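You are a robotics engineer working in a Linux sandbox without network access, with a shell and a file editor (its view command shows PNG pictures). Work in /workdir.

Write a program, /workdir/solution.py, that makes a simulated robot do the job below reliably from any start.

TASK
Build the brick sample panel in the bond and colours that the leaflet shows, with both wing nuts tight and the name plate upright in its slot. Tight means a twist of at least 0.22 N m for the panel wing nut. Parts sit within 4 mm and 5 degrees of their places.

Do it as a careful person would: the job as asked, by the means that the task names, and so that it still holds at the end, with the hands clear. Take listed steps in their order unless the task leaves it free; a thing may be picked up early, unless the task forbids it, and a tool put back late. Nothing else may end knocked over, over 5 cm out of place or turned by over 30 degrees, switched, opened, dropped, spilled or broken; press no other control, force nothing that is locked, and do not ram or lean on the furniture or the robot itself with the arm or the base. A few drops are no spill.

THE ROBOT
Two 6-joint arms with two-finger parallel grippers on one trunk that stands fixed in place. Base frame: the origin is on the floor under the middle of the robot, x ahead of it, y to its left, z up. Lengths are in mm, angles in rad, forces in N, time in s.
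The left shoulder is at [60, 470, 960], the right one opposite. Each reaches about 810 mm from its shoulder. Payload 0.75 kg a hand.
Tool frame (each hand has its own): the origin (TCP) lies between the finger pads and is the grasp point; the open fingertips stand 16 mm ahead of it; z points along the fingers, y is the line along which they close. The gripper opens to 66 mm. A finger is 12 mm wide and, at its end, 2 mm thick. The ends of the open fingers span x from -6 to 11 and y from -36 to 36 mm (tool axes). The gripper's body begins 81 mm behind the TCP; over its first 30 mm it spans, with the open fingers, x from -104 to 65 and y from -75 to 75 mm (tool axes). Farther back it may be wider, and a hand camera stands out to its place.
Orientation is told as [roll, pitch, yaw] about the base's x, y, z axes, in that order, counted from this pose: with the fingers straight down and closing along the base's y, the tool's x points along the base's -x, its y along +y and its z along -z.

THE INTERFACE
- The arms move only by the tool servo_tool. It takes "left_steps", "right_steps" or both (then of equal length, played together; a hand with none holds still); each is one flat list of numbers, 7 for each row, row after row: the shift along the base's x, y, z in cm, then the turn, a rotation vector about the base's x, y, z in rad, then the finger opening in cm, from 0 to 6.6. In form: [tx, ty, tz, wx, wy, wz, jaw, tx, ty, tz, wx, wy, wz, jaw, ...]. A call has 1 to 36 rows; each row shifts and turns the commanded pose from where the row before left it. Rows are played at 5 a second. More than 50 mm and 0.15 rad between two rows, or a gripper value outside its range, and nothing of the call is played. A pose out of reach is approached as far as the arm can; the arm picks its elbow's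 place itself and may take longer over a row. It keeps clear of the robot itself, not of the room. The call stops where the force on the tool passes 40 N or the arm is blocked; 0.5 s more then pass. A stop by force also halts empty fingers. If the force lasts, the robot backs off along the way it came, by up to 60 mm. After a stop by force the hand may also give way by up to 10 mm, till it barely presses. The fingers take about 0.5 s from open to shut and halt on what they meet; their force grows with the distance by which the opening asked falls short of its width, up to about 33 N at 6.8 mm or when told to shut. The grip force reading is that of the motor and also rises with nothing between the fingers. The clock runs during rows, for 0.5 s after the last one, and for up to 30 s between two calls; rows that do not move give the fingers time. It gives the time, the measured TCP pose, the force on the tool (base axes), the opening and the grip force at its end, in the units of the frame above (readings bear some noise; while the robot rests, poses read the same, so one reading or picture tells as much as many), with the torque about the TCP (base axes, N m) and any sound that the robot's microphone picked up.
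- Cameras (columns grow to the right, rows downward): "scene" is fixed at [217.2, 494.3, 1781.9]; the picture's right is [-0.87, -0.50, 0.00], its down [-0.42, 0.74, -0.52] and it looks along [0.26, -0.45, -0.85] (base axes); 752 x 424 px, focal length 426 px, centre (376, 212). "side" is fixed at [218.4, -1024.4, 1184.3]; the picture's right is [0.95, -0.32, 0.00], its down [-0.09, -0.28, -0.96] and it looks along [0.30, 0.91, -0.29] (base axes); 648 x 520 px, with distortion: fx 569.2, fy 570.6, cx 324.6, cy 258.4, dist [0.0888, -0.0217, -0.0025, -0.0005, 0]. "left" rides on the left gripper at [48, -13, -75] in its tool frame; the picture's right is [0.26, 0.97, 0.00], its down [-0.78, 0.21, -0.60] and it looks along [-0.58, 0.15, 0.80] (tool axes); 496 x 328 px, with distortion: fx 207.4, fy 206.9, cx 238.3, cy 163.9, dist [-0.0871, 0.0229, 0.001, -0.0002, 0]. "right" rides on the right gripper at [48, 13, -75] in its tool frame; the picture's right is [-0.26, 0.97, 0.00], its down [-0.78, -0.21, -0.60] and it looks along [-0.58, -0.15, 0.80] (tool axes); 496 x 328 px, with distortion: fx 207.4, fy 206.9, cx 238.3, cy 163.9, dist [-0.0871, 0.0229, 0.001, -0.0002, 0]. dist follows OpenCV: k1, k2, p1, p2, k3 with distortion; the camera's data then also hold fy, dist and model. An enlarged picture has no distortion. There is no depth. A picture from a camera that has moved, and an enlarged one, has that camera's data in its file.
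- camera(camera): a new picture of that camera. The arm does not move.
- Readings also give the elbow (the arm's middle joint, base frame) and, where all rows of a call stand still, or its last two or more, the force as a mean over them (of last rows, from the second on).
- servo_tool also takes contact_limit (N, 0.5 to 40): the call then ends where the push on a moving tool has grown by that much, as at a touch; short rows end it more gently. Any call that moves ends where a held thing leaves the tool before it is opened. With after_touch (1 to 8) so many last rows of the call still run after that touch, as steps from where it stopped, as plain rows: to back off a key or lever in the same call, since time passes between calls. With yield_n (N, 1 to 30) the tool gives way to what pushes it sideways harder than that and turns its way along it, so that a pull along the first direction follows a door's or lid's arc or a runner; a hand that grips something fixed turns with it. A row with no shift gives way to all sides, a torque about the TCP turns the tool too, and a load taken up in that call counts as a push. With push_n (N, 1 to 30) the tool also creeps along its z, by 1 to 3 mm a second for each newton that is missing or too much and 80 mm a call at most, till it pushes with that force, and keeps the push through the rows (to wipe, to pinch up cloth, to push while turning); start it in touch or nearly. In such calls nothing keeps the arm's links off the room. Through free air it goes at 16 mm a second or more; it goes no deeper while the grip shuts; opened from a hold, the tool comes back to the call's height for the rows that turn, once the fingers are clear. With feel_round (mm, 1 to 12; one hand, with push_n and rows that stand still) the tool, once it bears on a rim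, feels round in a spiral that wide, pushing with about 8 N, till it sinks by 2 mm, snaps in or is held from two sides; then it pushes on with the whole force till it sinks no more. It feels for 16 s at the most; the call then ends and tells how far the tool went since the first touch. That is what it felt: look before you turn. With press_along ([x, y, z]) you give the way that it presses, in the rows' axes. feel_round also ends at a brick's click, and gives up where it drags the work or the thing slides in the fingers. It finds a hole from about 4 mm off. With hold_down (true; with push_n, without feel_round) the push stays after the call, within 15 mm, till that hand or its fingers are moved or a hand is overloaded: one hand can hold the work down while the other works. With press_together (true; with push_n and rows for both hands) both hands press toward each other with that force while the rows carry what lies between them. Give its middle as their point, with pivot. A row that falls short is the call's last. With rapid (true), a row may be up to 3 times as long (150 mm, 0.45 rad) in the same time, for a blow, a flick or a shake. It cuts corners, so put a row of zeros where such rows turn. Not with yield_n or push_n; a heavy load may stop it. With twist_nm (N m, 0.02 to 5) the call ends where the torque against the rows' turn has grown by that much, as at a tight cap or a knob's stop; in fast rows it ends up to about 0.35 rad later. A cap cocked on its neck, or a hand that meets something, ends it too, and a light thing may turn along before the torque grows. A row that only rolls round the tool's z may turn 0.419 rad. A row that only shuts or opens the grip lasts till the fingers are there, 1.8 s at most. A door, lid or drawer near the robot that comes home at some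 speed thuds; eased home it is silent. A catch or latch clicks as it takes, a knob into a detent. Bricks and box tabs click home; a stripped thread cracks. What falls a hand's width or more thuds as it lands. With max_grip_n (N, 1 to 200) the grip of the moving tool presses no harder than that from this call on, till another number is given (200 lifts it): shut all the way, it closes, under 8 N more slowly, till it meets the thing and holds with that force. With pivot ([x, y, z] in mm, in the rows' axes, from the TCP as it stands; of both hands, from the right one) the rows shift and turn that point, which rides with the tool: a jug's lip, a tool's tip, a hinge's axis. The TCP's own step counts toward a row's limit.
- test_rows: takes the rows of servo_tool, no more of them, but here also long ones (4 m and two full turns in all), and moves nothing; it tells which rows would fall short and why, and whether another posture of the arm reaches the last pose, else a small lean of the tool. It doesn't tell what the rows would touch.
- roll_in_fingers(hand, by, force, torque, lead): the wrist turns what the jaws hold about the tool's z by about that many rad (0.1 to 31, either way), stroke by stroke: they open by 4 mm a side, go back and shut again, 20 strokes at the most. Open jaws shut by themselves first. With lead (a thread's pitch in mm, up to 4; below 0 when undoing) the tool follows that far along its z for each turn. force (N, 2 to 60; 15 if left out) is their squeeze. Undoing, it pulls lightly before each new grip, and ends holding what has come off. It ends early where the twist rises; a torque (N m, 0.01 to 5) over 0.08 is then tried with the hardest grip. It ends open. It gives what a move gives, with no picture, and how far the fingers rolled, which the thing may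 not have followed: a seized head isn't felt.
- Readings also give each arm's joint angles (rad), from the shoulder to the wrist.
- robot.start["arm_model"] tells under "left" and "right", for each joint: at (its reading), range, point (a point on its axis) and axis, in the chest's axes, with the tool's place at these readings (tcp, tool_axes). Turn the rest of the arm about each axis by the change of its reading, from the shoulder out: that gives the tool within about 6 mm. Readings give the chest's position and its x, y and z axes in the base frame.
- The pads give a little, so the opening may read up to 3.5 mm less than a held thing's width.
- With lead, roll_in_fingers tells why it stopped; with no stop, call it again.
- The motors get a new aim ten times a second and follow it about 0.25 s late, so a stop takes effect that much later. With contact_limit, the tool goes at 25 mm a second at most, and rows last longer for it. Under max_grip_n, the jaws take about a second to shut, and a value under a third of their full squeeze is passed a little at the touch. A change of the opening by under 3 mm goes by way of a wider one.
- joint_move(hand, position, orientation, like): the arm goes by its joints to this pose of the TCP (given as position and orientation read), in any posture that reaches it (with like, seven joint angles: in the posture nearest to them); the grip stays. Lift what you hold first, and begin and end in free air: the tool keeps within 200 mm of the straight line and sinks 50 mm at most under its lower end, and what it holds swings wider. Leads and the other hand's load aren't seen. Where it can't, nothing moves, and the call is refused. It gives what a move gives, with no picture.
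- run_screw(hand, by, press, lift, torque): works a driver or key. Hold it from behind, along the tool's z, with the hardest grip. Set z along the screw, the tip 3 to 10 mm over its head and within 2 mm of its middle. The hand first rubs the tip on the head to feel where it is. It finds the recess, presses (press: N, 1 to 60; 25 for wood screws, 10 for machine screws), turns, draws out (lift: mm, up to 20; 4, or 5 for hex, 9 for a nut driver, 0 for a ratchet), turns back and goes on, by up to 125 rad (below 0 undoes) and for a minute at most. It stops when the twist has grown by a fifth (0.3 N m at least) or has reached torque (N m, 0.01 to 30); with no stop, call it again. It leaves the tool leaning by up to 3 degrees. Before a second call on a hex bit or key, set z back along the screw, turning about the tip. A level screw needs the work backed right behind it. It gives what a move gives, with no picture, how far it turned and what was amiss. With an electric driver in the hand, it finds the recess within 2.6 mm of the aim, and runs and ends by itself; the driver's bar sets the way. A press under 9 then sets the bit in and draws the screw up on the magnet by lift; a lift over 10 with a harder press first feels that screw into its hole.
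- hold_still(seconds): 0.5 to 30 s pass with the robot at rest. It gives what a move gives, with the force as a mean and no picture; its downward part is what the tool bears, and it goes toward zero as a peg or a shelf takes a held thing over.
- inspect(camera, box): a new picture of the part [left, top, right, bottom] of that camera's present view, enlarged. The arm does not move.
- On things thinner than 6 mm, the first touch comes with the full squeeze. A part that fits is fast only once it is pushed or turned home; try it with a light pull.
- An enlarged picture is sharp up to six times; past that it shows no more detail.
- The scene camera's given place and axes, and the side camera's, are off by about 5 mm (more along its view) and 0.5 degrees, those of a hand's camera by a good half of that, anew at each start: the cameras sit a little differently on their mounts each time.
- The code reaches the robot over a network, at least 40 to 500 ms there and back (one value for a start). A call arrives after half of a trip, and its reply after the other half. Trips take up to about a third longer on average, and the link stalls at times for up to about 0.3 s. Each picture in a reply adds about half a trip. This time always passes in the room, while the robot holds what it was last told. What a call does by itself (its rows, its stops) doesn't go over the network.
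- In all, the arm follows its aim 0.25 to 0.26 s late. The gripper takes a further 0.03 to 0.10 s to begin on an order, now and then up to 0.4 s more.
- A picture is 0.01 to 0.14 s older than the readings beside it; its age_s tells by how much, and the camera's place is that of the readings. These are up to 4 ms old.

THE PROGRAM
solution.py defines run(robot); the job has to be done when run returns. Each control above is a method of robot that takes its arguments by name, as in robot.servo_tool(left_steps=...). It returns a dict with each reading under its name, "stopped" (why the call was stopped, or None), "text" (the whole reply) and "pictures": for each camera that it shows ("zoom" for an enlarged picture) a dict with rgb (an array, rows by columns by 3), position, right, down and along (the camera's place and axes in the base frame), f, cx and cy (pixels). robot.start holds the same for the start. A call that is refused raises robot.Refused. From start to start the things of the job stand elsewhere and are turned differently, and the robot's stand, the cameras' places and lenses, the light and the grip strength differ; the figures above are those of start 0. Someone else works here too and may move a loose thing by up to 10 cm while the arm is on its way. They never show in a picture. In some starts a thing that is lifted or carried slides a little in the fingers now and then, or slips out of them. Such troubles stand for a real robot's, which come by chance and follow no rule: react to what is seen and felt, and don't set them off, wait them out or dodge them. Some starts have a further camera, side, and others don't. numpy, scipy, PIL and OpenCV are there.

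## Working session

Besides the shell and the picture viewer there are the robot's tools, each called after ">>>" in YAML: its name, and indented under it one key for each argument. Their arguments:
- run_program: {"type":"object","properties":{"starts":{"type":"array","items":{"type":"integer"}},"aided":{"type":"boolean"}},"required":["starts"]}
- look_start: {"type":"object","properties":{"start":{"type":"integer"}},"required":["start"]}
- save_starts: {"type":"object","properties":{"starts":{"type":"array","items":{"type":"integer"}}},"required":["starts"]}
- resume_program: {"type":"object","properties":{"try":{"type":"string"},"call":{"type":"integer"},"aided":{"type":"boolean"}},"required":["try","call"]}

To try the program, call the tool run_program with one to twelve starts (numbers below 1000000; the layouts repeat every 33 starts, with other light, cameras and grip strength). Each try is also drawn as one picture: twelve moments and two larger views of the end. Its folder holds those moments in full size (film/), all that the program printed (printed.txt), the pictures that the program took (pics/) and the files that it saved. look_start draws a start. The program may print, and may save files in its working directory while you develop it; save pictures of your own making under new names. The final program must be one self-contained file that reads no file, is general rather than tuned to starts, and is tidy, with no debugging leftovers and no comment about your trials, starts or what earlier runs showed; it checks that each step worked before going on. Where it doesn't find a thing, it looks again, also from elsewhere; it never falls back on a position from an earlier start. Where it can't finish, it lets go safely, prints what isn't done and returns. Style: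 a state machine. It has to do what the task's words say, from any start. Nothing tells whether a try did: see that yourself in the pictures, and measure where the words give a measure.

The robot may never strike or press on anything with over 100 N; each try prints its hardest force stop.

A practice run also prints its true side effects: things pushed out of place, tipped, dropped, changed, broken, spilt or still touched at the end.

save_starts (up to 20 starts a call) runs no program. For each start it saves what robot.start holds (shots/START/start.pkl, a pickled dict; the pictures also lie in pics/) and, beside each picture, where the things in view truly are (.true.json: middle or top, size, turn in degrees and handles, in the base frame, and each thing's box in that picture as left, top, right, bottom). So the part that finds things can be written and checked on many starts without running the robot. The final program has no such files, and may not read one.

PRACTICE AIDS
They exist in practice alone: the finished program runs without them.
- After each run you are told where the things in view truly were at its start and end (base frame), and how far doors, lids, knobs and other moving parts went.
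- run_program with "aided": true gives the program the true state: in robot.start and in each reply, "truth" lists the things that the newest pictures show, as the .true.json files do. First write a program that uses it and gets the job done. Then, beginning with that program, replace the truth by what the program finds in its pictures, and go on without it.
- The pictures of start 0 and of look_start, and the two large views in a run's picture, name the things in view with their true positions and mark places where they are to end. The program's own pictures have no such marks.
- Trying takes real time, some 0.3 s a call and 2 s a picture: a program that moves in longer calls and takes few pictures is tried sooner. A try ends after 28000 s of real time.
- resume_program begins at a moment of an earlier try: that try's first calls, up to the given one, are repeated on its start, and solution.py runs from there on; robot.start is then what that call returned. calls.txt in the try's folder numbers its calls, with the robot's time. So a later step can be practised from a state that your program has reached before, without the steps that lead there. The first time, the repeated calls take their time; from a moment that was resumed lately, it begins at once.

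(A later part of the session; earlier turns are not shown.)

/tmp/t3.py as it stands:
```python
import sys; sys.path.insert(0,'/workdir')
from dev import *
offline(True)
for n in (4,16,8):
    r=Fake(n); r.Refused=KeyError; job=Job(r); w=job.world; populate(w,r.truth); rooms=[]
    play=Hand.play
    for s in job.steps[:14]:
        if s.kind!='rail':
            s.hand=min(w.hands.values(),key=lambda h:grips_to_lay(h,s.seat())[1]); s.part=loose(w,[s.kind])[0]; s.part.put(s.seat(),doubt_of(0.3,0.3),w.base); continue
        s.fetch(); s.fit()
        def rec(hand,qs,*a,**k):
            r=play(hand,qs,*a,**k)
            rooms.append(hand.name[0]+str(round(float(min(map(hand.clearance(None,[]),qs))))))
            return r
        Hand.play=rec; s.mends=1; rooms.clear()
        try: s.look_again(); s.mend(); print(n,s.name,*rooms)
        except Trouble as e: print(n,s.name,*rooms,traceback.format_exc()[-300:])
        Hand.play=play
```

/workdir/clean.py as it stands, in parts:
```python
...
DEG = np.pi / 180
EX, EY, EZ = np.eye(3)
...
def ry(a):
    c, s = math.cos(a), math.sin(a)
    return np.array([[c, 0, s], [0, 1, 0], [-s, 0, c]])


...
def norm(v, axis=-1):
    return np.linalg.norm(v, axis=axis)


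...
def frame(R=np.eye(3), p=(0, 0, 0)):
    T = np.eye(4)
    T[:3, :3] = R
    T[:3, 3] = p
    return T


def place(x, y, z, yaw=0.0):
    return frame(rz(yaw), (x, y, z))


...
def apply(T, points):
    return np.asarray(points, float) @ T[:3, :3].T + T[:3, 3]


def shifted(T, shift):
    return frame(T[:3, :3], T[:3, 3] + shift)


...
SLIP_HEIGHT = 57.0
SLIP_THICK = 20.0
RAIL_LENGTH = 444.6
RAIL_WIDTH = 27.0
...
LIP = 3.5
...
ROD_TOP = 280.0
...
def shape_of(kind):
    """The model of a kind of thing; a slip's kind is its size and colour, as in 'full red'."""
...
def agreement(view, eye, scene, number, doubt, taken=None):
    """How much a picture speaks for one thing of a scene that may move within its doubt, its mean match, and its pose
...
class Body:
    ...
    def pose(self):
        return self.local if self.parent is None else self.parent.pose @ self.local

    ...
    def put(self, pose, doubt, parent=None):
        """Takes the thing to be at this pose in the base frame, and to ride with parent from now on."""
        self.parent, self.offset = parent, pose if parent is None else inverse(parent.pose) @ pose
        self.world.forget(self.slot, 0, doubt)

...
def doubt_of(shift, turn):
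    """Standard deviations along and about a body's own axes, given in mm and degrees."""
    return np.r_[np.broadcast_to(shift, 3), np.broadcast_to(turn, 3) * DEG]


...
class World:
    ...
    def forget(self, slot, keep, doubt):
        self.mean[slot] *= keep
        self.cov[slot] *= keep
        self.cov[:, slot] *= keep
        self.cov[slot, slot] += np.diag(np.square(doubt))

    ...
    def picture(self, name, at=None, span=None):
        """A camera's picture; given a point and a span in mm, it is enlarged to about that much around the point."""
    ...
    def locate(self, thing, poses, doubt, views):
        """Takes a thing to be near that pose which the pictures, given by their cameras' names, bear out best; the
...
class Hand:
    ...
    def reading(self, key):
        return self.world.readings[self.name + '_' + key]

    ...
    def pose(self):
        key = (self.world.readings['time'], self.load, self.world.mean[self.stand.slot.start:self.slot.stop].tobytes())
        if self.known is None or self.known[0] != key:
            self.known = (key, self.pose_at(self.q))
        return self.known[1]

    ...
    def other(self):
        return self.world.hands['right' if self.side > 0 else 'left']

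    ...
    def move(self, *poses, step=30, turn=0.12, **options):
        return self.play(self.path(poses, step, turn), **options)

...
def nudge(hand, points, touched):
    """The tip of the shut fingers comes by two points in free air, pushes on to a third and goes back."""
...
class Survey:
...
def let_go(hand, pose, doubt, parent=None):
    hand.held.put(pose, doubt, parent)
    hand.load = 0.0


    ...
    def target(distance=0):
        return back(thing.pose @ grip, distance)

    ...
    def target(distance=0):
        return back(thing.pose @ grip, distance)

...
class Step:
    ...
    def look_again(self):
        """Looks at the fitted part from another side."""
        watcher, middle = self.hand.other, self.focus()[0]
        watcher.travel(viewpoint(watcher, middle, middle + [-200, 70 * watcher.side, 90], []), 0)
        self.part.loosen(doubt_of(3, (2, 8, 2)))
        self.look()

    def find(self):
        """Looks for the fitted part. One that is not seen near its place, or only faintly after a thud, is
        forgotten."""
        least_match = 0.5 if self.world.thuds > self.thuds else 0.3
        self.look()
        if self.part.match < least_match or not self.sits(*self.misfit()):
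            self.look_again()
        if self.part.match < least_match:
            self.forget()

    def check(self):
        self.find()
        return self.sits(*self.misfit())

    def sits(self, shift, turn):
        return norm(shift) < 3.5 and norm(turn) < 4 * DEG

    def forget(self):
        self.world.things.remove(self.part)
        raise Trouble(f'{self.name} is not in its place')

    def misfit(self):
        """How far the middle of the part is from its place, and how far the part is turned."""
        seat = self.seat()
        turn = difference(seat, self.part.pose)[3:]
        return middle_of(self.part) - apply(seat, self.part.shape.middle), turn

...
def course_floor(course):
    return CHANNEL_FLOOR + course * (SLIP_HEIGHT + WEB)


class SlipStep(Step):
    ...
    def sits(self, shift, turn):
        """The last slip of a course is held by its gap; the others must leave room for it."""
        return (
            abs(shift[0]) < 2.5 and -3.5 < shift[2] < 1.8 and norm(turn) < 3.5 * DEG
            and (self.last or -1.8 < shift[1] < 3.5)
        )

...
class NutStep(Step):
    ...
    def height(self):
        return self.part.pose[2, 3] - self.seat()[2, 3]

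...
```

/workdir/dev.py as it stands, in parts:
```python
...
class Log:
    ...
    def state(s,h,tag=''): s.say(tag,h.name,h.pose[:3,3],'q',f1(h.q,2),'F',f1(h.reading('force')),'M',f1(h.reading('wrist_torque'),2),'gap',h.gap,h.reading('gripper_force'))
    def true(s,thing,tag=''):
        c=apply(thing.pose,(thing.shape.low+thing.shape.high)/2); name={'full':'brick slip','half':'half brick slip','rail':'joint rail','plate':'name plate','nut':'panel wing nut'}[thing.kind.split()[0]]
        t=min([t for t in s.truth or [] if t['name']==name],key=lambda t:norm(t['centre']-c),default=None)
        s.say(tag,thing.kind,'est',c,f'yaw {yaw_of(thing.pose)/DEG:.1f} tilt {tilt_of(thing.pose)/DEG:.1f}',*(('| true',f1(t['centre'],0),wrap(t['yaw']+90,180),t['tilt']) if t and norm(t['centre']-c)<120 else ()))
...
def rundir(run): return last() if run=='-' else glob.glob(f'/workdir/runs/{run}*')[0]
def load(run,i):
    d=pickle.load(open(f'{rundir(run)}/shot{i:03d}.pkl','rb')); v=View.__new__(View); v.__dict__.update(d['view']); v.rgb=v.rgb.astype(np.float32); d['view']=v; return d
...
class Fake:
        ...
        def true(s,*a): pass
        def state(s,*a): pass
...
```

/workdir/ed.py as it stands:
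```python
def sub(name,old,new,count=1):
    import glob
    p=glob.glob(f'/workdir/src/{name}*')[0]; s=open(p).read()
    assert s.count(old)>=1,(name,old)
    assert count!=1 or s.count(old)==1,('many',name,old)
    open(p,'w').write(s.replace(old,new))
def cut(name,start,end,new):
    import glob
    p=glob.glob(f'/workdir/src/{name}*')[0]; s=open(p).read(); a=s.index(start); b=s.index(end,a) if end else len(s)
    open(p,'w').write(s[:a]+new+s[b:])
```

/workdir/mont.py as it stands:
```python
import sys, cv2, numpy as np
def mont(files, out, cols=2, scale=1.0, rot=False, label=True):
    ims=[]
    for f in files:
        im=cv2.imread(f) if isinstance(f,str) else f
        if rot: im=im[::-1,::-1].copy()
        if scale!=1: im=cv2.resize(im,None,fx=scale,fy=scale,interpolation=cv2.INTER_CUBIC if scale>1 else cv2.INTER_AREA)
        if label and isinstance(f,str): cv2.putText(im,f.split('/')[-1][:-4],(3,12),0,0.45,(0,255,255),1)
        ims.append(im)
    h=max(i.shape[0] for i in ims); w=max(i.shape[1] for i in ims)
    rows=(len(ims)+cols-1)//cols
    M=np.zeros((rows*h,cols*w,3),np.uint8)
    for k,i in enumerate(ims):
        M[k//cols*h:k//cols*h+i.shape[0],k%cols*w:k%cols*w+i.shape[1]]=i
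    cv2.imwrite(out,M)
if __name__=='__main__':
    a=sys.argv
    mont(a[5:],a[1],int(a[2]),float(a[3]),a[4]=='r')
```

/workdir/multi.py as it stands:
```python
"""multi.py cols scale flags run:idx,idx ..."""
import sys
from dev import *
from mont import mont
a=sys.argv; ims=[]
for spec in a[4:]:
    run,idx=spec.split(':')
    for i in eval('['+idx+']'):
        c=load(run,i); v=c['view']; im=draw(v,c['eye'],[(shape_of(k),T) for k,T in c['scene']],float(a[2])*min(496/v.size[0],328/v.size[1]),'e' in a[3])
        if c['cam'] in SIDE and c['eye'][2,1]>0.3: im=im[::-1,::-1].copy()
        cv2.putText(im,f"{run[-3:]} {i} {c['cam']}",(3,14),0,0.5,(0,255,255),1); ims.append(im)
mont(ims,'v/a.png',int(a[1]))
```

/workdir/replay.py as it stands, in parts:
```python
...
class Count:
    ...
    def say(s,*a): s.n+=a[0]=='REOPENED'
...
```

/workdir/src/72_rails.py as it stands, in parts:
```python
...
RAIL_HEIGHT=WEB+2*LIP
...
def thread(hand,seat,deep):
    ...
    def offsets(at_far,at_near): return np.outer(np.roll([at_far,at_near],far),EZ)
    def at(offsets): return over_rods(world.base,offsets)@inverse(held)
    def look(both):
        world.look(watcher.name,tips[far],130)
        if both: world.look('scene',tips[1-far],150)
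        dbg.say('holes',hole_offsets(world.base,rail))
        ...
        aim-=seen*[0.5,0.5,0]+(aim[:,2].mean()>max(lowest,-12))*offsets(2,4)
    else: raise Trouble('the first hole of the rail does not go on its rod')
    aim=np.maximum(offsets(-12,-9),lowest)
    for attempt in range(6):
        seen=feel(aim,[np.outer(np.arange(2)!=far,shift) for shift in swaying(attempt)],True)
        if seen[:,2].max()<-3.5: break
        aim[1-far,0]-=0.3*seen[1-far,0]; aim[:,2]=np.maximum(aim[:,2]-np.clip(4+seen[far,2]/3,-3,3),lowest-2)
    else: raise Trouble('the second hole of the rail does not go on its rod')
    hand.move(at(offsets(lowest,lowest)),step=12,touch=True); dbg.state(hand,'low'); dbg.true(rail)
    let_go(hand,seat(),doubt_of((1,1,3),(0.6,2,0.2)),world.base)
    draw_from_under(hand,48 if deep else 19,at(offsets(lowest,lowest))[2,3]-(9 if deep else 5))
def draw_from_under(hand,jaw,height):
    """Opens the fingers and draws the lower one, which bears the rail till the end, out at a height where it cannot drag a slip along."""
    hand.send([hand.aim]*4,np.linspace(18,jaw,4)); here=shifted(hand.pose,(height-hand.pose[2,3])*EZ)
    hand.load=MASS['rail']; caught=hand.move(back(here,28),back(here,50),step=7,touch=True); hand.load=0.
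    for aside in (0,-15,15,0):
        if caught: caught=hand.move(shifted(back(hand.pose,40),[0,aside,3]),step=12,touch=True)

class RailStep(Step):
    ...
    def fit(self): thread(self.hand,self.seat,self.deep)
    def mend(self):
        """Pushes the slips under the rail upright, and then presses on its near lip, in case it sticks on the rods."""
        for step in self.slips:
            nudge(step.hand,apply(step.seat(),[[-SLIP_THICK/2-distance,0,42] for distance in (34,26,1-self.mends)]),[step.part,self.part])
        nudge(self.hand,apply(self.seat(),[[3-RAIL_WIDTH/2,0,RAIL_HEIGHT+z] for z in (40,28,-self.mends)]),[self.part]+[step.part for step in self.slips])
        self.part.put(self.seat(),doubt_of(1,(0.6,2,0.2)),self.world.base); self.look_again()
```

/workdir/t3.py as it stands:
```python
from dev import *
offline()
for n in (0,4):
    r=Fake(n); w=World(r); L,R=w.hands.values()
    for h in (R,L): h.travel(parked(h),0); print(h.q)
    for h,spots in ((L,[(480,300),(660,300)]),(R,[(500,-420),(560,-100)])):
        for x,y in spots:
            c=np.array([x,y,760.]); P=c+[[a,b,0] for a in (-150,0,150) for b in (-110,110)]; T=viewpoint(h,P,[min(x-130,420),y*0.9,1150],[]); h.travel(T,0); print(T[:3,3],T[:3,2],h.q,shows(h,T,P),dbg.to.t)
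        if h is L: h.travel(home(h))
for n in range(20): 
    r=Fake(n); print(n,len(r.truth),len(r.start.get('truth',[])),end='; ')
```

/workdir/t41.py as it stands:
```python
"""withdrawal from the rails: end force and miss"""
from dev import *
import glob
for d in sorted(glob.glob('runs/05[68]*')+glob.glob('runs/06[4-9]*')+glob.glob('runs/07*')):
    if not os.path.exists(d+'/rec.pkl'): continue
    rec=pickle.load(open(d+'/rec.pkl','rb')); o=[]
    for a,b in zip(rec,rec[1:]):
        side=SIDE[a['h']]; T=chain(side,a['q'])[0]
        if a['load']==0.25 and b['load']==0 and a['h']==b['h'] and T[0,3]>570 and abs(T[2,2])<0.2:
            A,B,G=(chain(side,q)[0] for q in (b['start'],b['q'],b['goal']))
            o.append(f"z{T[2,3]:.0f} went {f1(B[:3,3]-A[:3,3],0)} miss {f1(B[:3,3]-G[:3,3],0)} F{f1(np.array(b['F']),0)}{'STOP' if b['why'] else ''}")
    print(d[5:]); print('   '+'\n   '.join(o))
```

>>> run_program:
  starts: [145,141,149,151]
  aided: true

```text
start 145: the program ran to its end; ended at 256 s after 120 calls; force stops 0; side effects: none; picture: runs/066_start145/film.png
truly, at the start (base frame, mm): brick slip middle [356.0, 350.0, 768.0], turned -89.0 degrees; brick slip middle [407.0, -382.0, 768.0], turned -91.0 degrees; joint rail middle [339.0, -48.0, 746.0], turned -90.0 degrees; half brick slip middle [527.0, 323.0, 768.0], turned -86.0 degrees; brick slip middle [348.0, -393.0, 768.0], turned -82.0 degrees; half brick slip middle [578.0, 320.0, 768.0], turned -104.0 degrees; joint rail middle [401.0, 1.0, 746.0], turned -87.0 degrees; brick slip middle [475.0, 384.0, 768.0], turned -84.0 degrees; brick slip middle [460.0, -394.0, 768.0], turned -85.0 degrees; joint rail middle [468.0, -23.0, 746.0], turned -88.0 degrees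; half brick slip middle [505.0, -322.0, 768.0], turned -89.0 degrees; brick slip middle [410.0, 369.0, 768.0], turned -85.0 degrees; half brick slip middle [555.0, -333.0, 768.0], turned -98.0 degrees; joint rail middle [534.0, -10.0, 746.0], turned -88.0 degrees; name plate middle [640.0, 325.0, 768.0], turned -90.0 degrees; panel wing nut middle [516.0, -442.0, 751.0], turned -100.0 degrees
truly, at the end (base frame, mm): brick slip middle [620.0, 93.0, 782.0], turned -90.0 degrees; brick slip middle [407.0, -382.0, 768.0], turned -91.0 degrees; joint rail middle [619.0, -11.0, 814.0], turned -90.0 degrees; half brick slip middle [527.0, 323.0, 768.0], turned -86.0 degrees; brick slip middle [348.0, -393.0, 768.0], turned -82.0 degrees; half brick slip middle [578.0, 320.0, 768.0], turned -104.0 degrees; joint rail middle [401.0, 1.0, 746.0], turned -87.0 degrees; brick slip middle [475.0, 384.0, 768.0], turned -84.0 degrees; brick slip middle [620.0, -113.0, 782.0], turned -90.0 degrees; joint rail middle [468.0, -23.0, 746.0], turned -88.0 degrees; half brick slip middle [505.0, -322.0, 768.0], turned -89.0 degrees; brick slip middle [410.0, 369.0, 768.0], turned -85.0 degrees; half brick slip middle [555.0, -333.0, 768.0], turned -98.0 degrees; joint rail middle [534.0, -10.0, 746.0], turned -88.0 degrees; name plate middle [640.0, 325.0, 768.0], turned -90.0 degrees; panel wing nut middle [516.0, -442.0, 751.0], turned -100.0 degrees
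variant 3

start 141: the program ran to its end; ended at 277 s after 119 calls; force stops 0; side effects: none; picture: runs/066_start141/film.png
truly, at the start (base frame, mm): brick slip middle [366.0, 401.0, 768.0], turned -87.0 degrees; brick slip middle [419.0, -396.0, 768.0], turned -82.0 degrees; joint rail middle [351.0, 47.0, 746.0], turned -91.0 degrees; half brick slip middle [525.0, 315.0, 768.0], turned -90.0 degrees; brick slip middle [330.0, -381.0, 768.0], turned -89.0 degrees; half brick slip middle [602.0, 290.0, 768.0], turned -93.0 degrees; joint rail middle [411.0, -13.0, 746.0], turned -89.0 degrees; brick slip middle [487.0, 338.0, 768.0], turned -91.0 degrees; brick slip middle [472.0, -361.0, 768.0], turned -90.0 degrees; joint rail middle [468.0, -7.0, 746.0], turned -89.0 degrees; half brick slip middle [534.0, -333.0, 768.0], turned -88.0 degrees; brick slip middle [436.0, 379.0, 768.0], turned -82.0 degrees; half brick slip middle [585.0, -340.0, 768.0], turned -95.0 degrees; joint rail middle [542.0, 13.0, 746.0], turned -91.0 degrees; name plate middle [640.0, 325.0, 768.0], turned -90.0 degrees; panel wing nut middle [614.0, -434.0, 751.0], turned -105.0 degrees
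truly, at the end (base frame, mm): brick slip middle [620.0, 92.0, 782.0], turned -90.0 degrees; brick slip middle [419.0, -396.0, 768.0], turned -82.0 degrees; joint rail middle [620.0, -11.0, 814.0], turned -90.0 degrees; half brick slip middle [525.0, 315.0, 768.0], turned -90.0 degrees; brick slip middle [330.0, -381.0, 768.0], turned -89.0 degrees; half brick slip middle [602.0, 290.0, 768.0], turned -93.0 degrees; joint rail middle [411.0, -13.0, 746.0], turned -89.0 degrees; brick slip middle [487.0, 338.0, 768.0], turned -91.0 degrees; brick slip middle [620.0, -113.0, 782.0], turned -90.0 degrees; joint rail middle [468.0, -7.0, 746.0], turned -89.0 degrees; half brick slip middle [534.0, -333.0, 768.0], turned -88.0 degrees; brick slip middle [436.0, 379.0, 768.0], turned -82.0 degrees; half brick slip middle [585.0, -340.0, 768.0], turned -95.0 degrees; joint rail middle [542.0, 13.0, 746.0], turned -91.0 degrees; name plate middle [640.0, 325.0, 768.0], turned -90.0 degrees; panel wing nut middle [614.0, -434.0, 751.0], turned -105.0 degrees
variant 2

start 149: the program ran to its end; ended at 406 s after 204 calls; force stops 0; side effects: none; picture: runs/066_start149/film.png
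truly, at the start (base frame, mm): brick slip middle [400.0, 305.0, 768.0], turned -81.0 degrees; brick slip middle [460.0, -411.0, 768.0], turned -93.0 degrees; joint rail middle [398.0, -75.0, 746.0], turned -93.0 degrees; half brick slip middle [586.0, 243.0, 768.0], turned -90.0 degrees; brick slip middle [414.0, -418.0, 768.0], turned -90.0 degrees; half brick slip middle [759.0, 215.0, 768.0], turned -125.0 degrees; joint rail middle [460.0, -60.0, 746.0], turned -90.0 degrees; brick slip middle [525.0, 335.0, 768.0], turned -86.0 degrees; brick slip middle [518.0, -404.0, 768.0], turned -84.0 degrees; joint rail middle [513.0, -62.0, 746.0], turned -90.0 degrees; half brick slip middle [581.0, -358.0, 768.0], turned -97.0 degrees; brick slip middle [453.0, 324.0, 768.0], turned -90.0 degrees; half brick slip middle [647.0, -394.0, 768.0], turned -76.0 degrees; joint rail middle [585.0, -51.0, 746.0], turned -91.0 degrees; name plate middle [690.0, 275.0, 768.0], turned -90.0 degrees; panel wing nut middle [628.0, -522.0, 751.0], turned -67.0 degrees
truly, at the end (base frame, mm): brick slip middle [400.0, 305.0, 768.0], turned -81.0 degrees; brick slip middle [460.0, -411.0, 768.0], turned -93.0 degrees; joint rail middle [670.0, -60.0, 894.0], turned -90.0 degrees; half brick slip middle [586.0, 243.0, 768.0], turned -90.0 degrees; brick slip middle [414.0, -418.0, 768.0], turned -90.0 degrees; half brick slip middle [759.0, 215.0, 768.0], turned -125.0 degrees; joint rail middle [460.0, -60.0, 746.0], turned -90.0 degrees; brick slip middle [670.0, 43.0, 782.0], turned -90.0 degrees; brick slip middle [670.0, -163.0, 782.0], turned -90.0 degrees; joint rail middle [513.0, -62.0, 746.0], turned -90.0 degrees; half brick slip middle [581.0, -358.0, 768.0],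 turned -97.0 degrees; brick slip middle [453.0, 324.0, 768.0], turned -90.0 degrees; half brick slip middle [647.0, -394.0, 768.0], turned -76.0 degrees; joint rail middle [585.0, -51.0, 746.0], turned -91.0 degrees; name plate middle [690.0, 275.0, 768.0], turned -90.0 degrees; panel wing nut middle [628.0, -522.0, 751.0], turned -67.0 degrees
variant 0
Not done: the rail on course 1

start 151: the program ran to its end; ended at 310 s after 127 calls; force stops 0; side effects: none; picture: runs/066_start151/film.png
truly, at the start (base frame, mm): brick slip middle [362.0, 349.0, 768.0], turned -100.0 degrees; brick slip middle [396.0, -392.0, 768.0], turned -90.0 degrees; joint rail middle [351.0, -6.0, 746.0], turned -90.0 degrees; half brick slip middle [525.0, 315.0, 768.0], turned -90.0 degrees; brick slip middle [360.0, -365.0, 768.0], turned -90.0 degrees; half brick slip middle [683.0, 262.0, 768.0], turned -78.0 degrees; joint rail middle [409.0, 6.0, 746.0], turned -88.0 degrees; brick slip middle [477.0, 372.0, 768.0], turned -83.0 degrees; brick slip middle [463.0, -412.0, 768.0], turned -87.0 degrees; joint rail middle [475.0, -30.0, 746.0], turned -90.0 degrees; half brick slip middle [511.0, -379.0, 768.0], turned -92.0 degrees; brick slip middle [415.0, 345.0, 768.0], turned -90.0 degrees; half brick slip middle [605.0, -325.0, 768.0], turned -120.0 degrees; joint rail middle [527.0, -32.0, 746.0], turned -92.0 degrees; name plate middle [640.0, 325.0, 768.0], turned -90.0 degrees; panel wing nut middle [575.0, -421.0, 751.0], turned -123.0 degrees
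truly, at the end (base frame, mm): brick slip middle [362.0, 349.0, 768.0], turned -100.0 degrees; brick slip middle [396.0, -392.0, 768.0], turned -90.0 degrees; joint rail middle [620.0, -11.0, 814.0], turned -90.0 degrees; half brick slip middle [525.0, 315.0, 768.0], turned -90.0 degrees; brick slip middle [360.0, -365.0, 768.0], turned -90.0 degrees; half brick slip middle [683.0, 262.0, 768.0], turned -78.0 degrees; joint rail middle [409.0, 6.0, 746.0], turned -88.0 degrees; brick slip middle [620.0, 93.0, 782.0], turned -90.0 degrees; brick slip middle [620.0, -113.0, 782.0], turned -90.0 degrees; joint rail middle [475.0, -30.0, 746.0], turned -90.0 degrees; half brick slip middle [511.0, -379.0, 768.0], turned -92.0 degrees; brick slip middle [415.0, 345.0, 768.0], turned -90.0 degrees; half brick slip middle [605.0, -325.0, 768.0], turned -120.0 degrees; joint rail middle [527.0, -32.0, 746.0], turned -92.0 degrees; name plate middle [640.0, 325.0, 768.0], turned -90.0 degrees; panel wing nut middle [575.0, -421.0, 751.0], turned -123.0 degrees
variant 1
```

```bash
cd /workdir; grep -n "" runs/066_start149/log.txt | sed -n '/STATE fit the rail/,$p' | cut -c1-180 | head -64; python3 t41.py | tail -8; for n in 145 141 151; do grep "fitted rail\|s rel " runs/066_start$n/log.txt | tail -2; done
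```

```text
190:#100 244s STATE fit the rail on course 1
191:#105 255s look 37 left q0.53 n155 x1.8 hand[1.0 0.1 0.6][-0.2 -0.2 0.3] rail[0.8 -1.3 -0.0][0.3 -0.0 -0.4] m0.57
192:#106 255s look 38 scene q0.55 n277 x2.4 rail[-0.8 0.1 -0.0][0.1 -0.1 -0.1] m0.64
193:#106 255s holes [1.3 -1.0 27.3 -1.4 -0.8 39.6]
194:#110 260s look 39 left q0.46 n174 x1.4 hand[0.1 -0.0 0.0][-0.0 -0.0 0.0] rail[0.1 0.1 -0.8][-0.2 -0.1 -0.0] m0.57
195:#111 260s look 40 scene q0.55 n291 x1.8 rail[-0.1 0.1 -0.7][0.1 0.1 0.1] m0.60
196:#111 260s holes [1.4 0.9 7.6 0.6 1.1 21.5]
197:#116 266s look 41 left q0.45 n179 x1.3 hand[0.1 0.0 0.1][-0.0 -0.1 0.0] rail[0.2 -0.2 0.5][0.1 -0.2 -0.0] m0.58
198:#116 266s holes [0.9 0.2 -8.2 0.1 0.5 9.2]
199:#118 268s look 42 left q0.47 n180 x1.1 hand[0.1 -0.0 0.2][-0.0 -0.0 0.0] rail[-0.0 0.2 -0.4][-0.2 -0.2 -0.0] m0.60
200:#119 268s look 43 scene q0.54 n306 x1.5 rail[-0.5 0.4 -0.4][0.2 0.2 0.1] m0.56
201:#119 268s holes [0.4 0.3 -11.7 0.5 0.3 -7.6]
202:#120 272s low right [666.7 -50.0 892.5] q [0.69 1.12 1.03 -2.64 0.73 1.17] F [-19.7 -13.0 17.8] M [-0.61 0.20 -0.14] gap 12.8 33.1
203:#120 272s  rail est [666.7 -50.8 893.0] yaw -0.3 tilt 5.8 | true [671 -60 895] 0.0 4
204:#122 277s STATE check the rail on course 1
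205:#123 277s look 44 left q0.30 n186 x1.6 hand[-0.7 -0.3 -0.5][0.1 0.1 -0.1]
206:#124 277s look 45 right q0.40 n183 x2.4 hand[-0.1 -0.1 -0.7][-0.2 0.0 0.0]
207:#124 277s fitted rail est [662.0 -52.7 809.9] yaw 0.5 tilt 0.1 | true [670 -60 894] 0.0 13
208:#124 277s rel [0.6 -0.1 -3.4] [-0.3 0.1 0.1] 0.19
209:#126 281s look 46 left q0.50 n143 x3.0 hand[-0.1 -0.3 0.9][-0.1 -0.0 -0.0]
210:#127 281s look 47 right q0.39 n191 x1.6 hand[-0.3 -0.0 -0.3][-0.1 0.0 -0.0]
211:#127 281s rel again [2.4 -0.1 4.3] [-0.1 -7.6 0.5] 0.42
212:#127 281s STATE mend the rail on course 1
213:#127 281s nudge left -0.25 62
214:#130 292s look 48 left q0.51 n391 x2.4 hand[-0.0 1.4 -0.6][0.2 0.2 0.1]
215:#134 298s pushed left [638.1 52.4 807.2] q [0.76 1.08 1.01 -1.55 0.37 1.87] F [-4.1 3.6 3.3] M [0.03 -0.05 0.06] gap 0.1 23.0
216:#134 298s miss [-0.4 -0.9 0.9]
217:#135 301s nudge right 0.2 62
218:#137 305s look 49 right q0.41 n354 x2.8 hand[-1.9 0.9 -1.9][-0.0 0.4 0.3]
219:#139 309s pushed right [638.8 -154.7 805.3] q [0.59 0.90 1.41 -2.12 0.39 2.42] F [-4.2 -1.6 2.4] M [-0.01 0.02 0.01] gap 0.0 24.4
220:#139 309s miss [-1.4 3.1 -0.1]
221:#140 312s nudge right 0.25 62
222:#142 314s REOPENED right 0.3 0.35
223:#142 314s look 50 right q0.35 n242 x3.3 hand[-2.0 0.1 -7.4][0.1 0.6 -0.4]
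224:#144 318s pushed right [639.5 -55.5 829.0] q [0.73 1.02 1.03 -1.48 0.41 1.77] F [-3.3 -3.0 2.7] M [-0.05 0.02 -0.15] gap 0.0 24.4
225:#144 318s miss [0.5 -0.2 -0.3]
226:#147 323s look 51 left q0.50 n363 x2.6 hand[1.0 0.4 1.7][0.1 -0.3 0.2]
227:#148 323s look 52 right q0.32 n219 x2.4 hand[-0.8 -0.3 -2.1][-0.2 0.3 -0.4]
228:#148 323s STATE check the rail on course 1
229:#149 323s look 53 left q0.50 n348 x1.8 hand[0.1 -0.0 0.1][-0.0 0.0 0.0]
230:#150 323s REOPENED right 0.29 0.33
231:#150 323s look 54 right q0.33 n165 x2.7 hand[2.6 -0.2 6.6][-0.3 -0.8 0.5]
232:#150 323s fitted rail est [671.4 -52.2 813.6] yaw 0.9 tilt 0.4 | true [670 -60 894] 0.0 13
233:#150 323s rel [9.6 0.3 0.6] [0.2 -0.0 0.4] 0.27
234:#152 326s look 55 left q0.55 n341 x1.4 hand[-0.7 -0.2 -1.2][0.1 0.1 -0.1]
235:#153 326s look 56 right q0.43 n160 x3.9 hand[0.5 -0.2 0.4][0.1 -0.0 0.1]
236:#153 326s rel again [6.3 -3.8 1.3] [1.1 -7.0 2.1] 0.34
237:#153 326s STATE mend the rail on course 1
238:#153 326s nudge left -0.25 62
239:#155 329s look 57 left q0.43 n374 x2.8 hand[0.0 -0.3 0.7][0.1 -0.1 -0.1]
240:#159 336s pushed left [638.9 51.3 808.1] q [0.76 1.08 1.01 -1.54 0.36 1.87] F [-3.0 2.3 2.0] M [0.02 -0.02 0.14] gap 0.1 23.2
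241:#159 336s miss [-1.0 -2.2 2.1]
242:#160 338s nudge right 0.2 62
243:#162 341s look 58 right q0.41 n329 x4.3 hand[-1.0 -1.5 -2.6][0.4 1.0 -0.1]
244:#164 345s pushed right [640.9 -156.1 804.8] q [0.59 0.90 1.41 -2.13 0.40 2.42] F [-4.5 -2.6 2.8] M [-0.04 -0.10 -0.07] gap 0.0 24.1
245:#164 345s miss [-0.6 1.6 -0.4]
246:#165 347s nudge right 0.25 62
247:#167 350s REOPENED right 0.22 0.34
248:#167 350s look 59 right q0.34 n234 x3.8 hand[-2.1 -0.9 -9.2][-0.3 0.7 -0.3]
249:#169 354s pushed right [639.5 -55.0 828.7] q [0.73 1.02 1.03 -1.50 0.41 1.78] F [-4.9 -2.9 2.2] M [-0.05 -0.03 -0.16] gap 0.0 24.6
250:#169 354s miss [0.1 0.5 0.5]
251:#172 359s look 60 left q0.52 n363 x2.3 hand[-0.1 0.3 -0.7][0.1 0.0 -0.0]
252:#173 359s look 61 right q0.35 n220 x1.7 hand[-0.1 -0.3 -0.7][-0.1 0.0 -0.3]
253:#173 359s STATE check the rail on course 1
066_start141
   
066_start145
   
066_start149
   
066_start151
   
#118 247s fitted rail est [621.6 -15.1 813.7] yaw -0.7 tilt 1.2 | true [619 -11 814] 0.0 0
#118 247s rel [0.6 0.0 0.4] [-0.1 -1.2 0.0] 0.67
#117 267s fitted rail est [614.9 -8.2 813.5] yaw 0.2 tilt 0.9 | true [620 -11 814] 0.0 0
#117 267s rel [0.2 -0.2 0.3] [-0.3 -0.9 -0.0] 0.64
#125 300s fitted rail est [615.7 -11.7 813.9] yaw -0.5 tilt 0.3 | true [620 -11 814] 0.0 0
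#125 300s rel [-0.1 -0.0 0.0] [-0.1 -0.3 0.0] 0.65
```

```bash
cd /workdir; python3 multi.py 2 1.7 - 065_start145:136,137 066_start149:44,49; grep -h " low right" runs/06[456]*/log.txt runs/05[68]*/log.txt | sed 's/.*low right \(\[[^]]*\]\).* F /\1 /' | cut -c1-62 | awk '$3+0<900' | paste - -
```

```text
[671.9 -57.7 855.4] [-5.8 -3.9 2.4] M [-0.02 0.10 0.06] gap 12	[624.7 -9.6 867.4] [3.7 0.8 3.3] M [0.13 0.02 -0.03] gap 12.9 
[622.6 -14.5 852.3] [-4.7 -5.0 0.0] M [0.01 0.14 0.02] gap 12.	[613.3 -6.9 854.3] [-4.6 -6.0 0.6] M [-0.04 0.16 0.02] gap 12.
[619.1 -11.7 854.2] [-4.2 -5.4 0.2] M [-0.08 0.06 0.19] gap 12	[620.4 -13.1 855.4] [-4.3 -4.9 0.3] M [0.01 0.05 -0.06] gap 12
[620.3 -5.0 852.0] [-5.2 -4.6 0.4] M [-0.03 0.13 0.07] gap 12.	[614.5 -8.0 854.1] [-4.8 -4.6 0.9] M [-0.02 0.15 0.04] gap 12.
[619.9 -15.3 855.7] [-5.1 -5.2 0.4] M [-0.02 0.09 0.01] gap 12	[666.7 -50.0 892.5] [-19.7 -13.0 17.8] M [-0.61 0.20 -0.14] ga
[614.0 -10.4 853.2] [-4.7 -5.3 1.1] M [0.03 0.15 0.06] gap 12.	[667.1 -59.4 853.1] [-5.4 -3.8 1.6] M [0.03 0.13 0.02] gap 12.
[618.6 -4.9 851.8] [-3.8 -4.4 1.1] M [-0.08 0.10 0.06] gap 12.	[619.2 -9.3 854.4] [-4.3 -4.8 1.2] M [-0.03 0.14 -0.03] gap 12
[616.4 -59.9 853.8] [-4.0 -3.7 0.6] M [-0.02 0.06 0.03] gap 12	[620.5 -3.3 854.8] [-4.1 -4.6 1.7] M [-0.03 0.14 0.00] gap 12.
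[616.5 -5.3 856.4] [-5.1 -4.7 1.5] M [-0.01 0.14 0.04] gap 12.	[614.6 -13.2 855.4] [-5.9 -5.4 0.8] M [-0.02 0.15 0.03] gap 12
[619.6 -11.9 855.1] [-3.8 -4.4 1.0] M [-0.03 0.13 0.10] gap 12	
```

View /workdir/v/a.png

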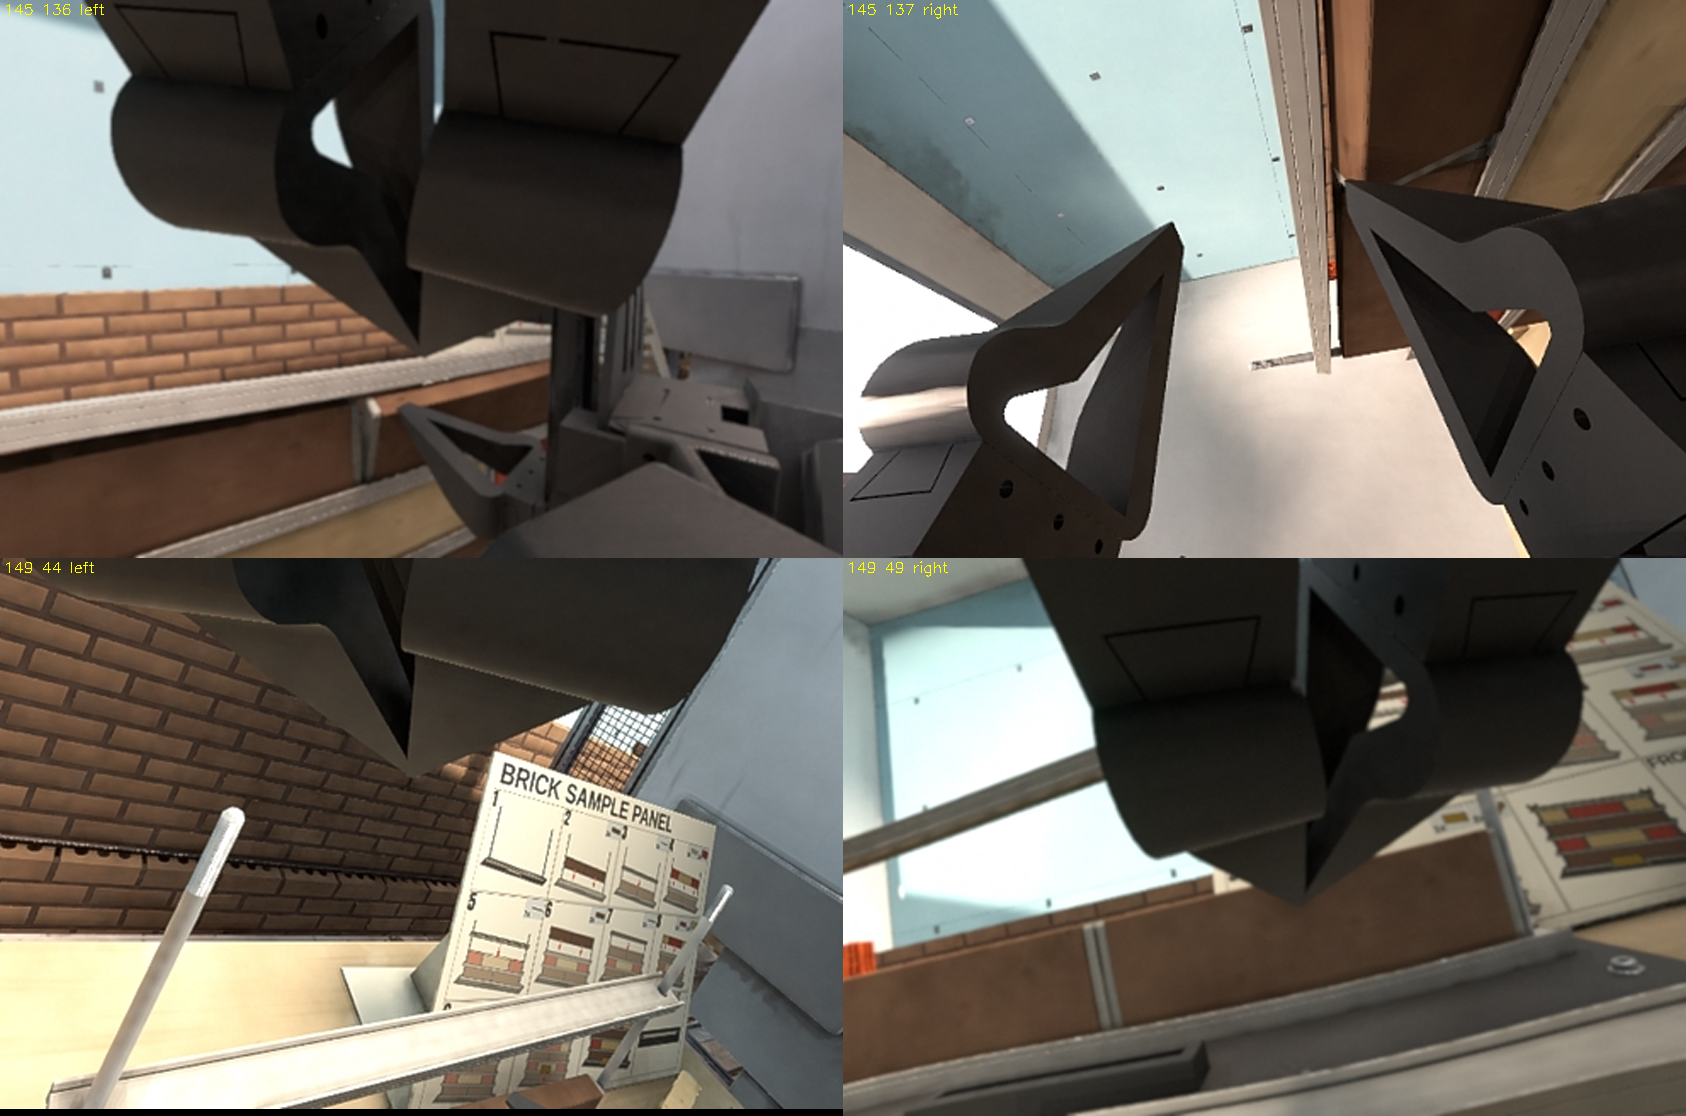

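```bash
cd /workdir; python3 - <<'E'
from ed import *
cut('72',"    hand.move(at(offsets(lowest,lowest)),step=12","def draw_from_under",'''    height=let_down(hand,at(offsets(lowest,lowest))); dbg.true(rail)
    let_go(hand,seat(),doubt_of((1,1,3),(0.6,2,0.2)),world.base)
    draw_from_under(hand,48 if deep else 19,height-(10 if deep else 5))
def let_down(hand,target):
    """Lowers the rail along the rods and gives the tool's height. Where the rail rubs and lags, the hand eases off, gives way and goes on."""
    hand.move(target,step=12,touch=True)
    for tries_left in range(5,-1,-1):
        lag=hand.pose[2,3]-target[2,3]; dbg.state(hand,'low')
        if lag<7: return target[2,3]+max(0,lag)/2
        eased=frame(target[:3,:3],hand.pose[:3,3]+np.multiply(hand.reading('force'),[0.07,0.07,0]))
        hand.move(eased,eased,shifted(eased,-min(lag,40*tries_left)*EZ),step=6,touch=True)
    return hand.pose[2,3]
''')
s=open('src/72_rails.py').read(); i=s.index("    def mend(self):")
s=s[:i]+'''    def find(self):
        """A rail that is not seen well on its seat is sought along the rods, on which it may stick with either lip up."""
        self.look(); dbg.true(self.part,'fitted'); dbg.say('rel',self.misfit()[0],self.misfit()[1]/DEG,self.part.match)
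        if self.part.match>0.42 and self.sits(*self.misfit()): return
        world,seat,doubt=self.world,self.seat(),doubt_of((0.7,0.7,2.5),(0.5,2,0.1)); self.look_again()
        poses=[seat@frame(ry(tilt*DEG),(-0.11*tilt,0,z)) for z in np.arange(7,ROD_TOP-self.z,6) for tilt in (-12,12)]
        views={name:world.picture(name,seat[:3,3]+60*EZ,RAIL_LENGTH) for name in ('scene',self.hand.other.name)}
        self.part.put(seat,doubt/2,world.base); world.locate(self.part,[seat]+poses,doubt,{**views,self.hand.name:world.picture(self.hand.name)})
        dbg.true(self.part,'sought'); dbg.say('rel again',self.misfit()[0],self.misfit()[1]/DEG,self.part.match)
        if self.part.match<0.3: self.forget()
    def mend(self):
        """Pushes the slips under the rail upright, and then frees the rail by a push on its higher lip."""
        for step in self.slips:
            nudge(step.hand,apply(step.seat(),[[-SLIP_THICK/2-distance,0,42] for distance in (34,26,1-self.mends)]),[step.part,self.part])
        self.look_again(); lip=apply(self.part.pose,[np.sign(self.part.pose[2,0])*(RAIL_WIDTH/2-1)+2,0,RAIL_HEIGHT])
        nudge(self.hand,lip+np.outer((32,20,-5-3*self.mends),EZ),[self.part]+[step.part for step in self.slips])
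        self.part.put(self.seat(),doubt_of((1,1,3),(0.6,2,0.2)),self.world.base)
'''
open('src/72_rails.py','w').write(s)
E
python3 build.py; cat replay.py | head -40; (OMP_NUM_THREADS=1 python3 /tmp/t3.py 2>&1 | head -5 ) & 
OMP_NUM_THREADS=1 python3 - <<'E'
from replay import *
for run,ids,course in (('066_start149',(46,47),0),('065_start145',(134,135),2),('064_start141',(130,131),2),('066_start151',None,0),('066_start141',None,0)):
    if ids is None: ids=[int(x) for x in re.findall(r' look (\d+) ',open(rundir(run)+'/log.txt').read())][-2:]
    shots=[load(run,i) for i in ids]; base=[T for k,T in shots[0]['scene'] if k=='base'][0]; z0=course_floor(course)+SLIP_HEIGHT-LIP; seat=base@place(0,0,z0)
    hyp=[(0,0)]+[(z,t) for z in np.arange(7,ROD_TOP-z0,6) for t in (-12,12)]; sc=[]; t0=time.time()
    for z,t in hyp:
        tot=[]
        for c in shots:
            scene=[(shape_of(k),T) for k,T in c['scene']]; n=min((i for i,(k,T) in enumerate(c['scene']) if k=='rail'),key=lambda i:norm(c['scene'][i][1][:3,3]-seat[:3,3]))
            scene[n]=shape_of('rail'),seat@frame(ry(t*DEG),(-0.11*t,0,z)); tot.append(agreement(c['view'],c['eye'],scene,n,doubt_of((0.7,0.7,2.5),(0.5,2,0.1)))[0])
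        sc.append((round(float(sum(tot)),1),float(z),t))
    print(run,sc[0],sorted(sc)[::-1][:4],round(time.time()-t0,1))
E
wait
```

```text
3610 lines; too long: []
"""estimation-only replay of logged shots"""
from dev import *
import sys,re
RUNS=['050','051','052','053','054_start24','054_start25','054_start26','054_start27']
ARM=('limb','gripper','finger -','finger +')
def pic(v): return dict(rgb=v.rgb,f=v.f[0],fy=v.f[1],cx=v.centre[0]+0.5,cy=v.centre[1]+0.5,dist=v.distortion,along=v.told[:3,2],down=v.told[:3,1],position=v.told[:3,3])
class R0: pass
class Count:
    def __init__(s): s.n=0
    def say(s,*a): s.n+=a[0]=='REOPENED'
    def __getattr__(s,k): return lambda *a,**k:None
def replay(run,upto=999,verbose=False,hook=None):
    dbg.to=Count()
    n=min(upto,len(glob.glob(rundir(run)+'/shot*.pkl'))); first=[load(run,i) for i in range(3)]
    r=R0(); r.start=dict(first[0]['r'],pictures={c['cam']:pic(c['view']) for c in first}); w=World(r); out=[]; prev=0; last=[]; mine=[]; was=[]
    for i in range(n):
        c=load(run,i); w.readings=dict(c['r'],time=i); name=c['cam']
        if name=='side': continue
        grips=[P for k,P in c['scene'] if k=='gripper']; logged=[(k,P) for k,P in c['scene'] if k not in ARM][2:]
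        for h,G in zip(w.hands.values(),grips): h.load=c['load'][h.name]; h.jaw=h.gap if h.gap>0.5 else 0
        if i<2: w.learn(name,c['view'],w.hands[name].fingers); continue
        if i==2: continue
        if c['n']==prev and i<12: continue
        prev=c['n']
        if i==3:
            text=open(rundir(run)+'/log.txt').read().split(' look 3 ')[0]
            for k,xyz,yaw in re.findall(r'found ([a-z ]+) \[(.*)\] (\S+)',text):
                mine+=take_in(w,Find(0,'plate in holder' if k=='plate' else k,k,place(*map(float,xyz.split()),float(yaw)*DEG)),name,c['view'])
            last=logged; was=[None]*len(mine); assert [t.kind for t in mine]==[k for k,_ in logged]
        B=[P for k,P in logged if k=='base'][0]; B0=[P for k,P in last if k=='base'][0]
        new,now,left=[],[],list(range(len(last)))
        for j,(k,P) in enumerate(logged):
            same=[a for a in left if last[a][0]==k]
            a=j if [x for x,_ in last]==[x for x,_ in logged] else min(same,key=lambda a:norm(last[a][1][:3,3]-P[:3,3]),default=None)
            if a is not None and [x for x,_ in last]!=[x for x,_ in logged] and norm(last[a][1][:3,3]-P[:3,3])>15: a=None
            holder=None
            for h,G in zip(w.hands.values(),grips):
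                if h.load and k.split()[0] in MASS and MASS[k.split()[0]]==h.load:
                    at=apply(inverse(P)@G,FINGERTIP-4*EZ); sh=shape_of(k)
                    if ((at>sh.low-6)&(at<sh.high+6)).all(): holder=h,G
066_start149 (1.1, 0.0, 0) [(15.5, 13.0, 12), (9.9, 7.0, 12), (7.4, 7.0, -12), (6.7, 85.0, -12)] 0.9
065_start145 (4.1, 0.0, 0) [(36.1, 7.0, 12), (28.9, 13.0, 12), (15.2, 13.0, -12), (14.2, 7.0, -12)] 0.4
064_start141 (15.1, 0.0, 0) [(41.3, 13.0, 12), (33.0, 7.0, 12), (21.6, 19.0, 12), (15.1, 0.0, 0)] 0.4
066_start151 (25.0, 0.0, 0) [(25.0, 0.0, 0), (12.7, 13.0, 12), (11.9, 7.0, -12), (4.4, 13.0, -12)] 0.9
066_start141 (21.1, 0.0, 0) [(21.1, 0.0, 0), (10.4, 7.0, -12), (6.2, 13.0, 12), (3.3, 25.0, -12)] 0.9
4 the rail on course 1 l29 r17 l43 l20 l-3 l5 r43 r20 r-2 r5 l61 l87 r27 r16 r-8 r-3
4 the rail on course 2 l29 l26 l20 l-3 l5 r22 r20 r-3 r5 r51 r20 r-2 r5 l58 l88 r26 r16 r-8 r-3
4 the rail on course 3 l37 r30 l54 l20 l-3 l5 r54 r20 r-2 r5 l63 l88 r30 r16 r-8 r-3
4 the rail on course 4 l49 l46 l20 l-3 l5 r26 r20 r-3 r5 r52 r20 r-2 r5 l71 l75 r29 r16 r-8 r-3
16 the rail on course 1 l29 l43 r31 l40 l20 l-3 l5 r38 r20 r-3 r5 l58 l85 r25 r16 r-8 r-3
```

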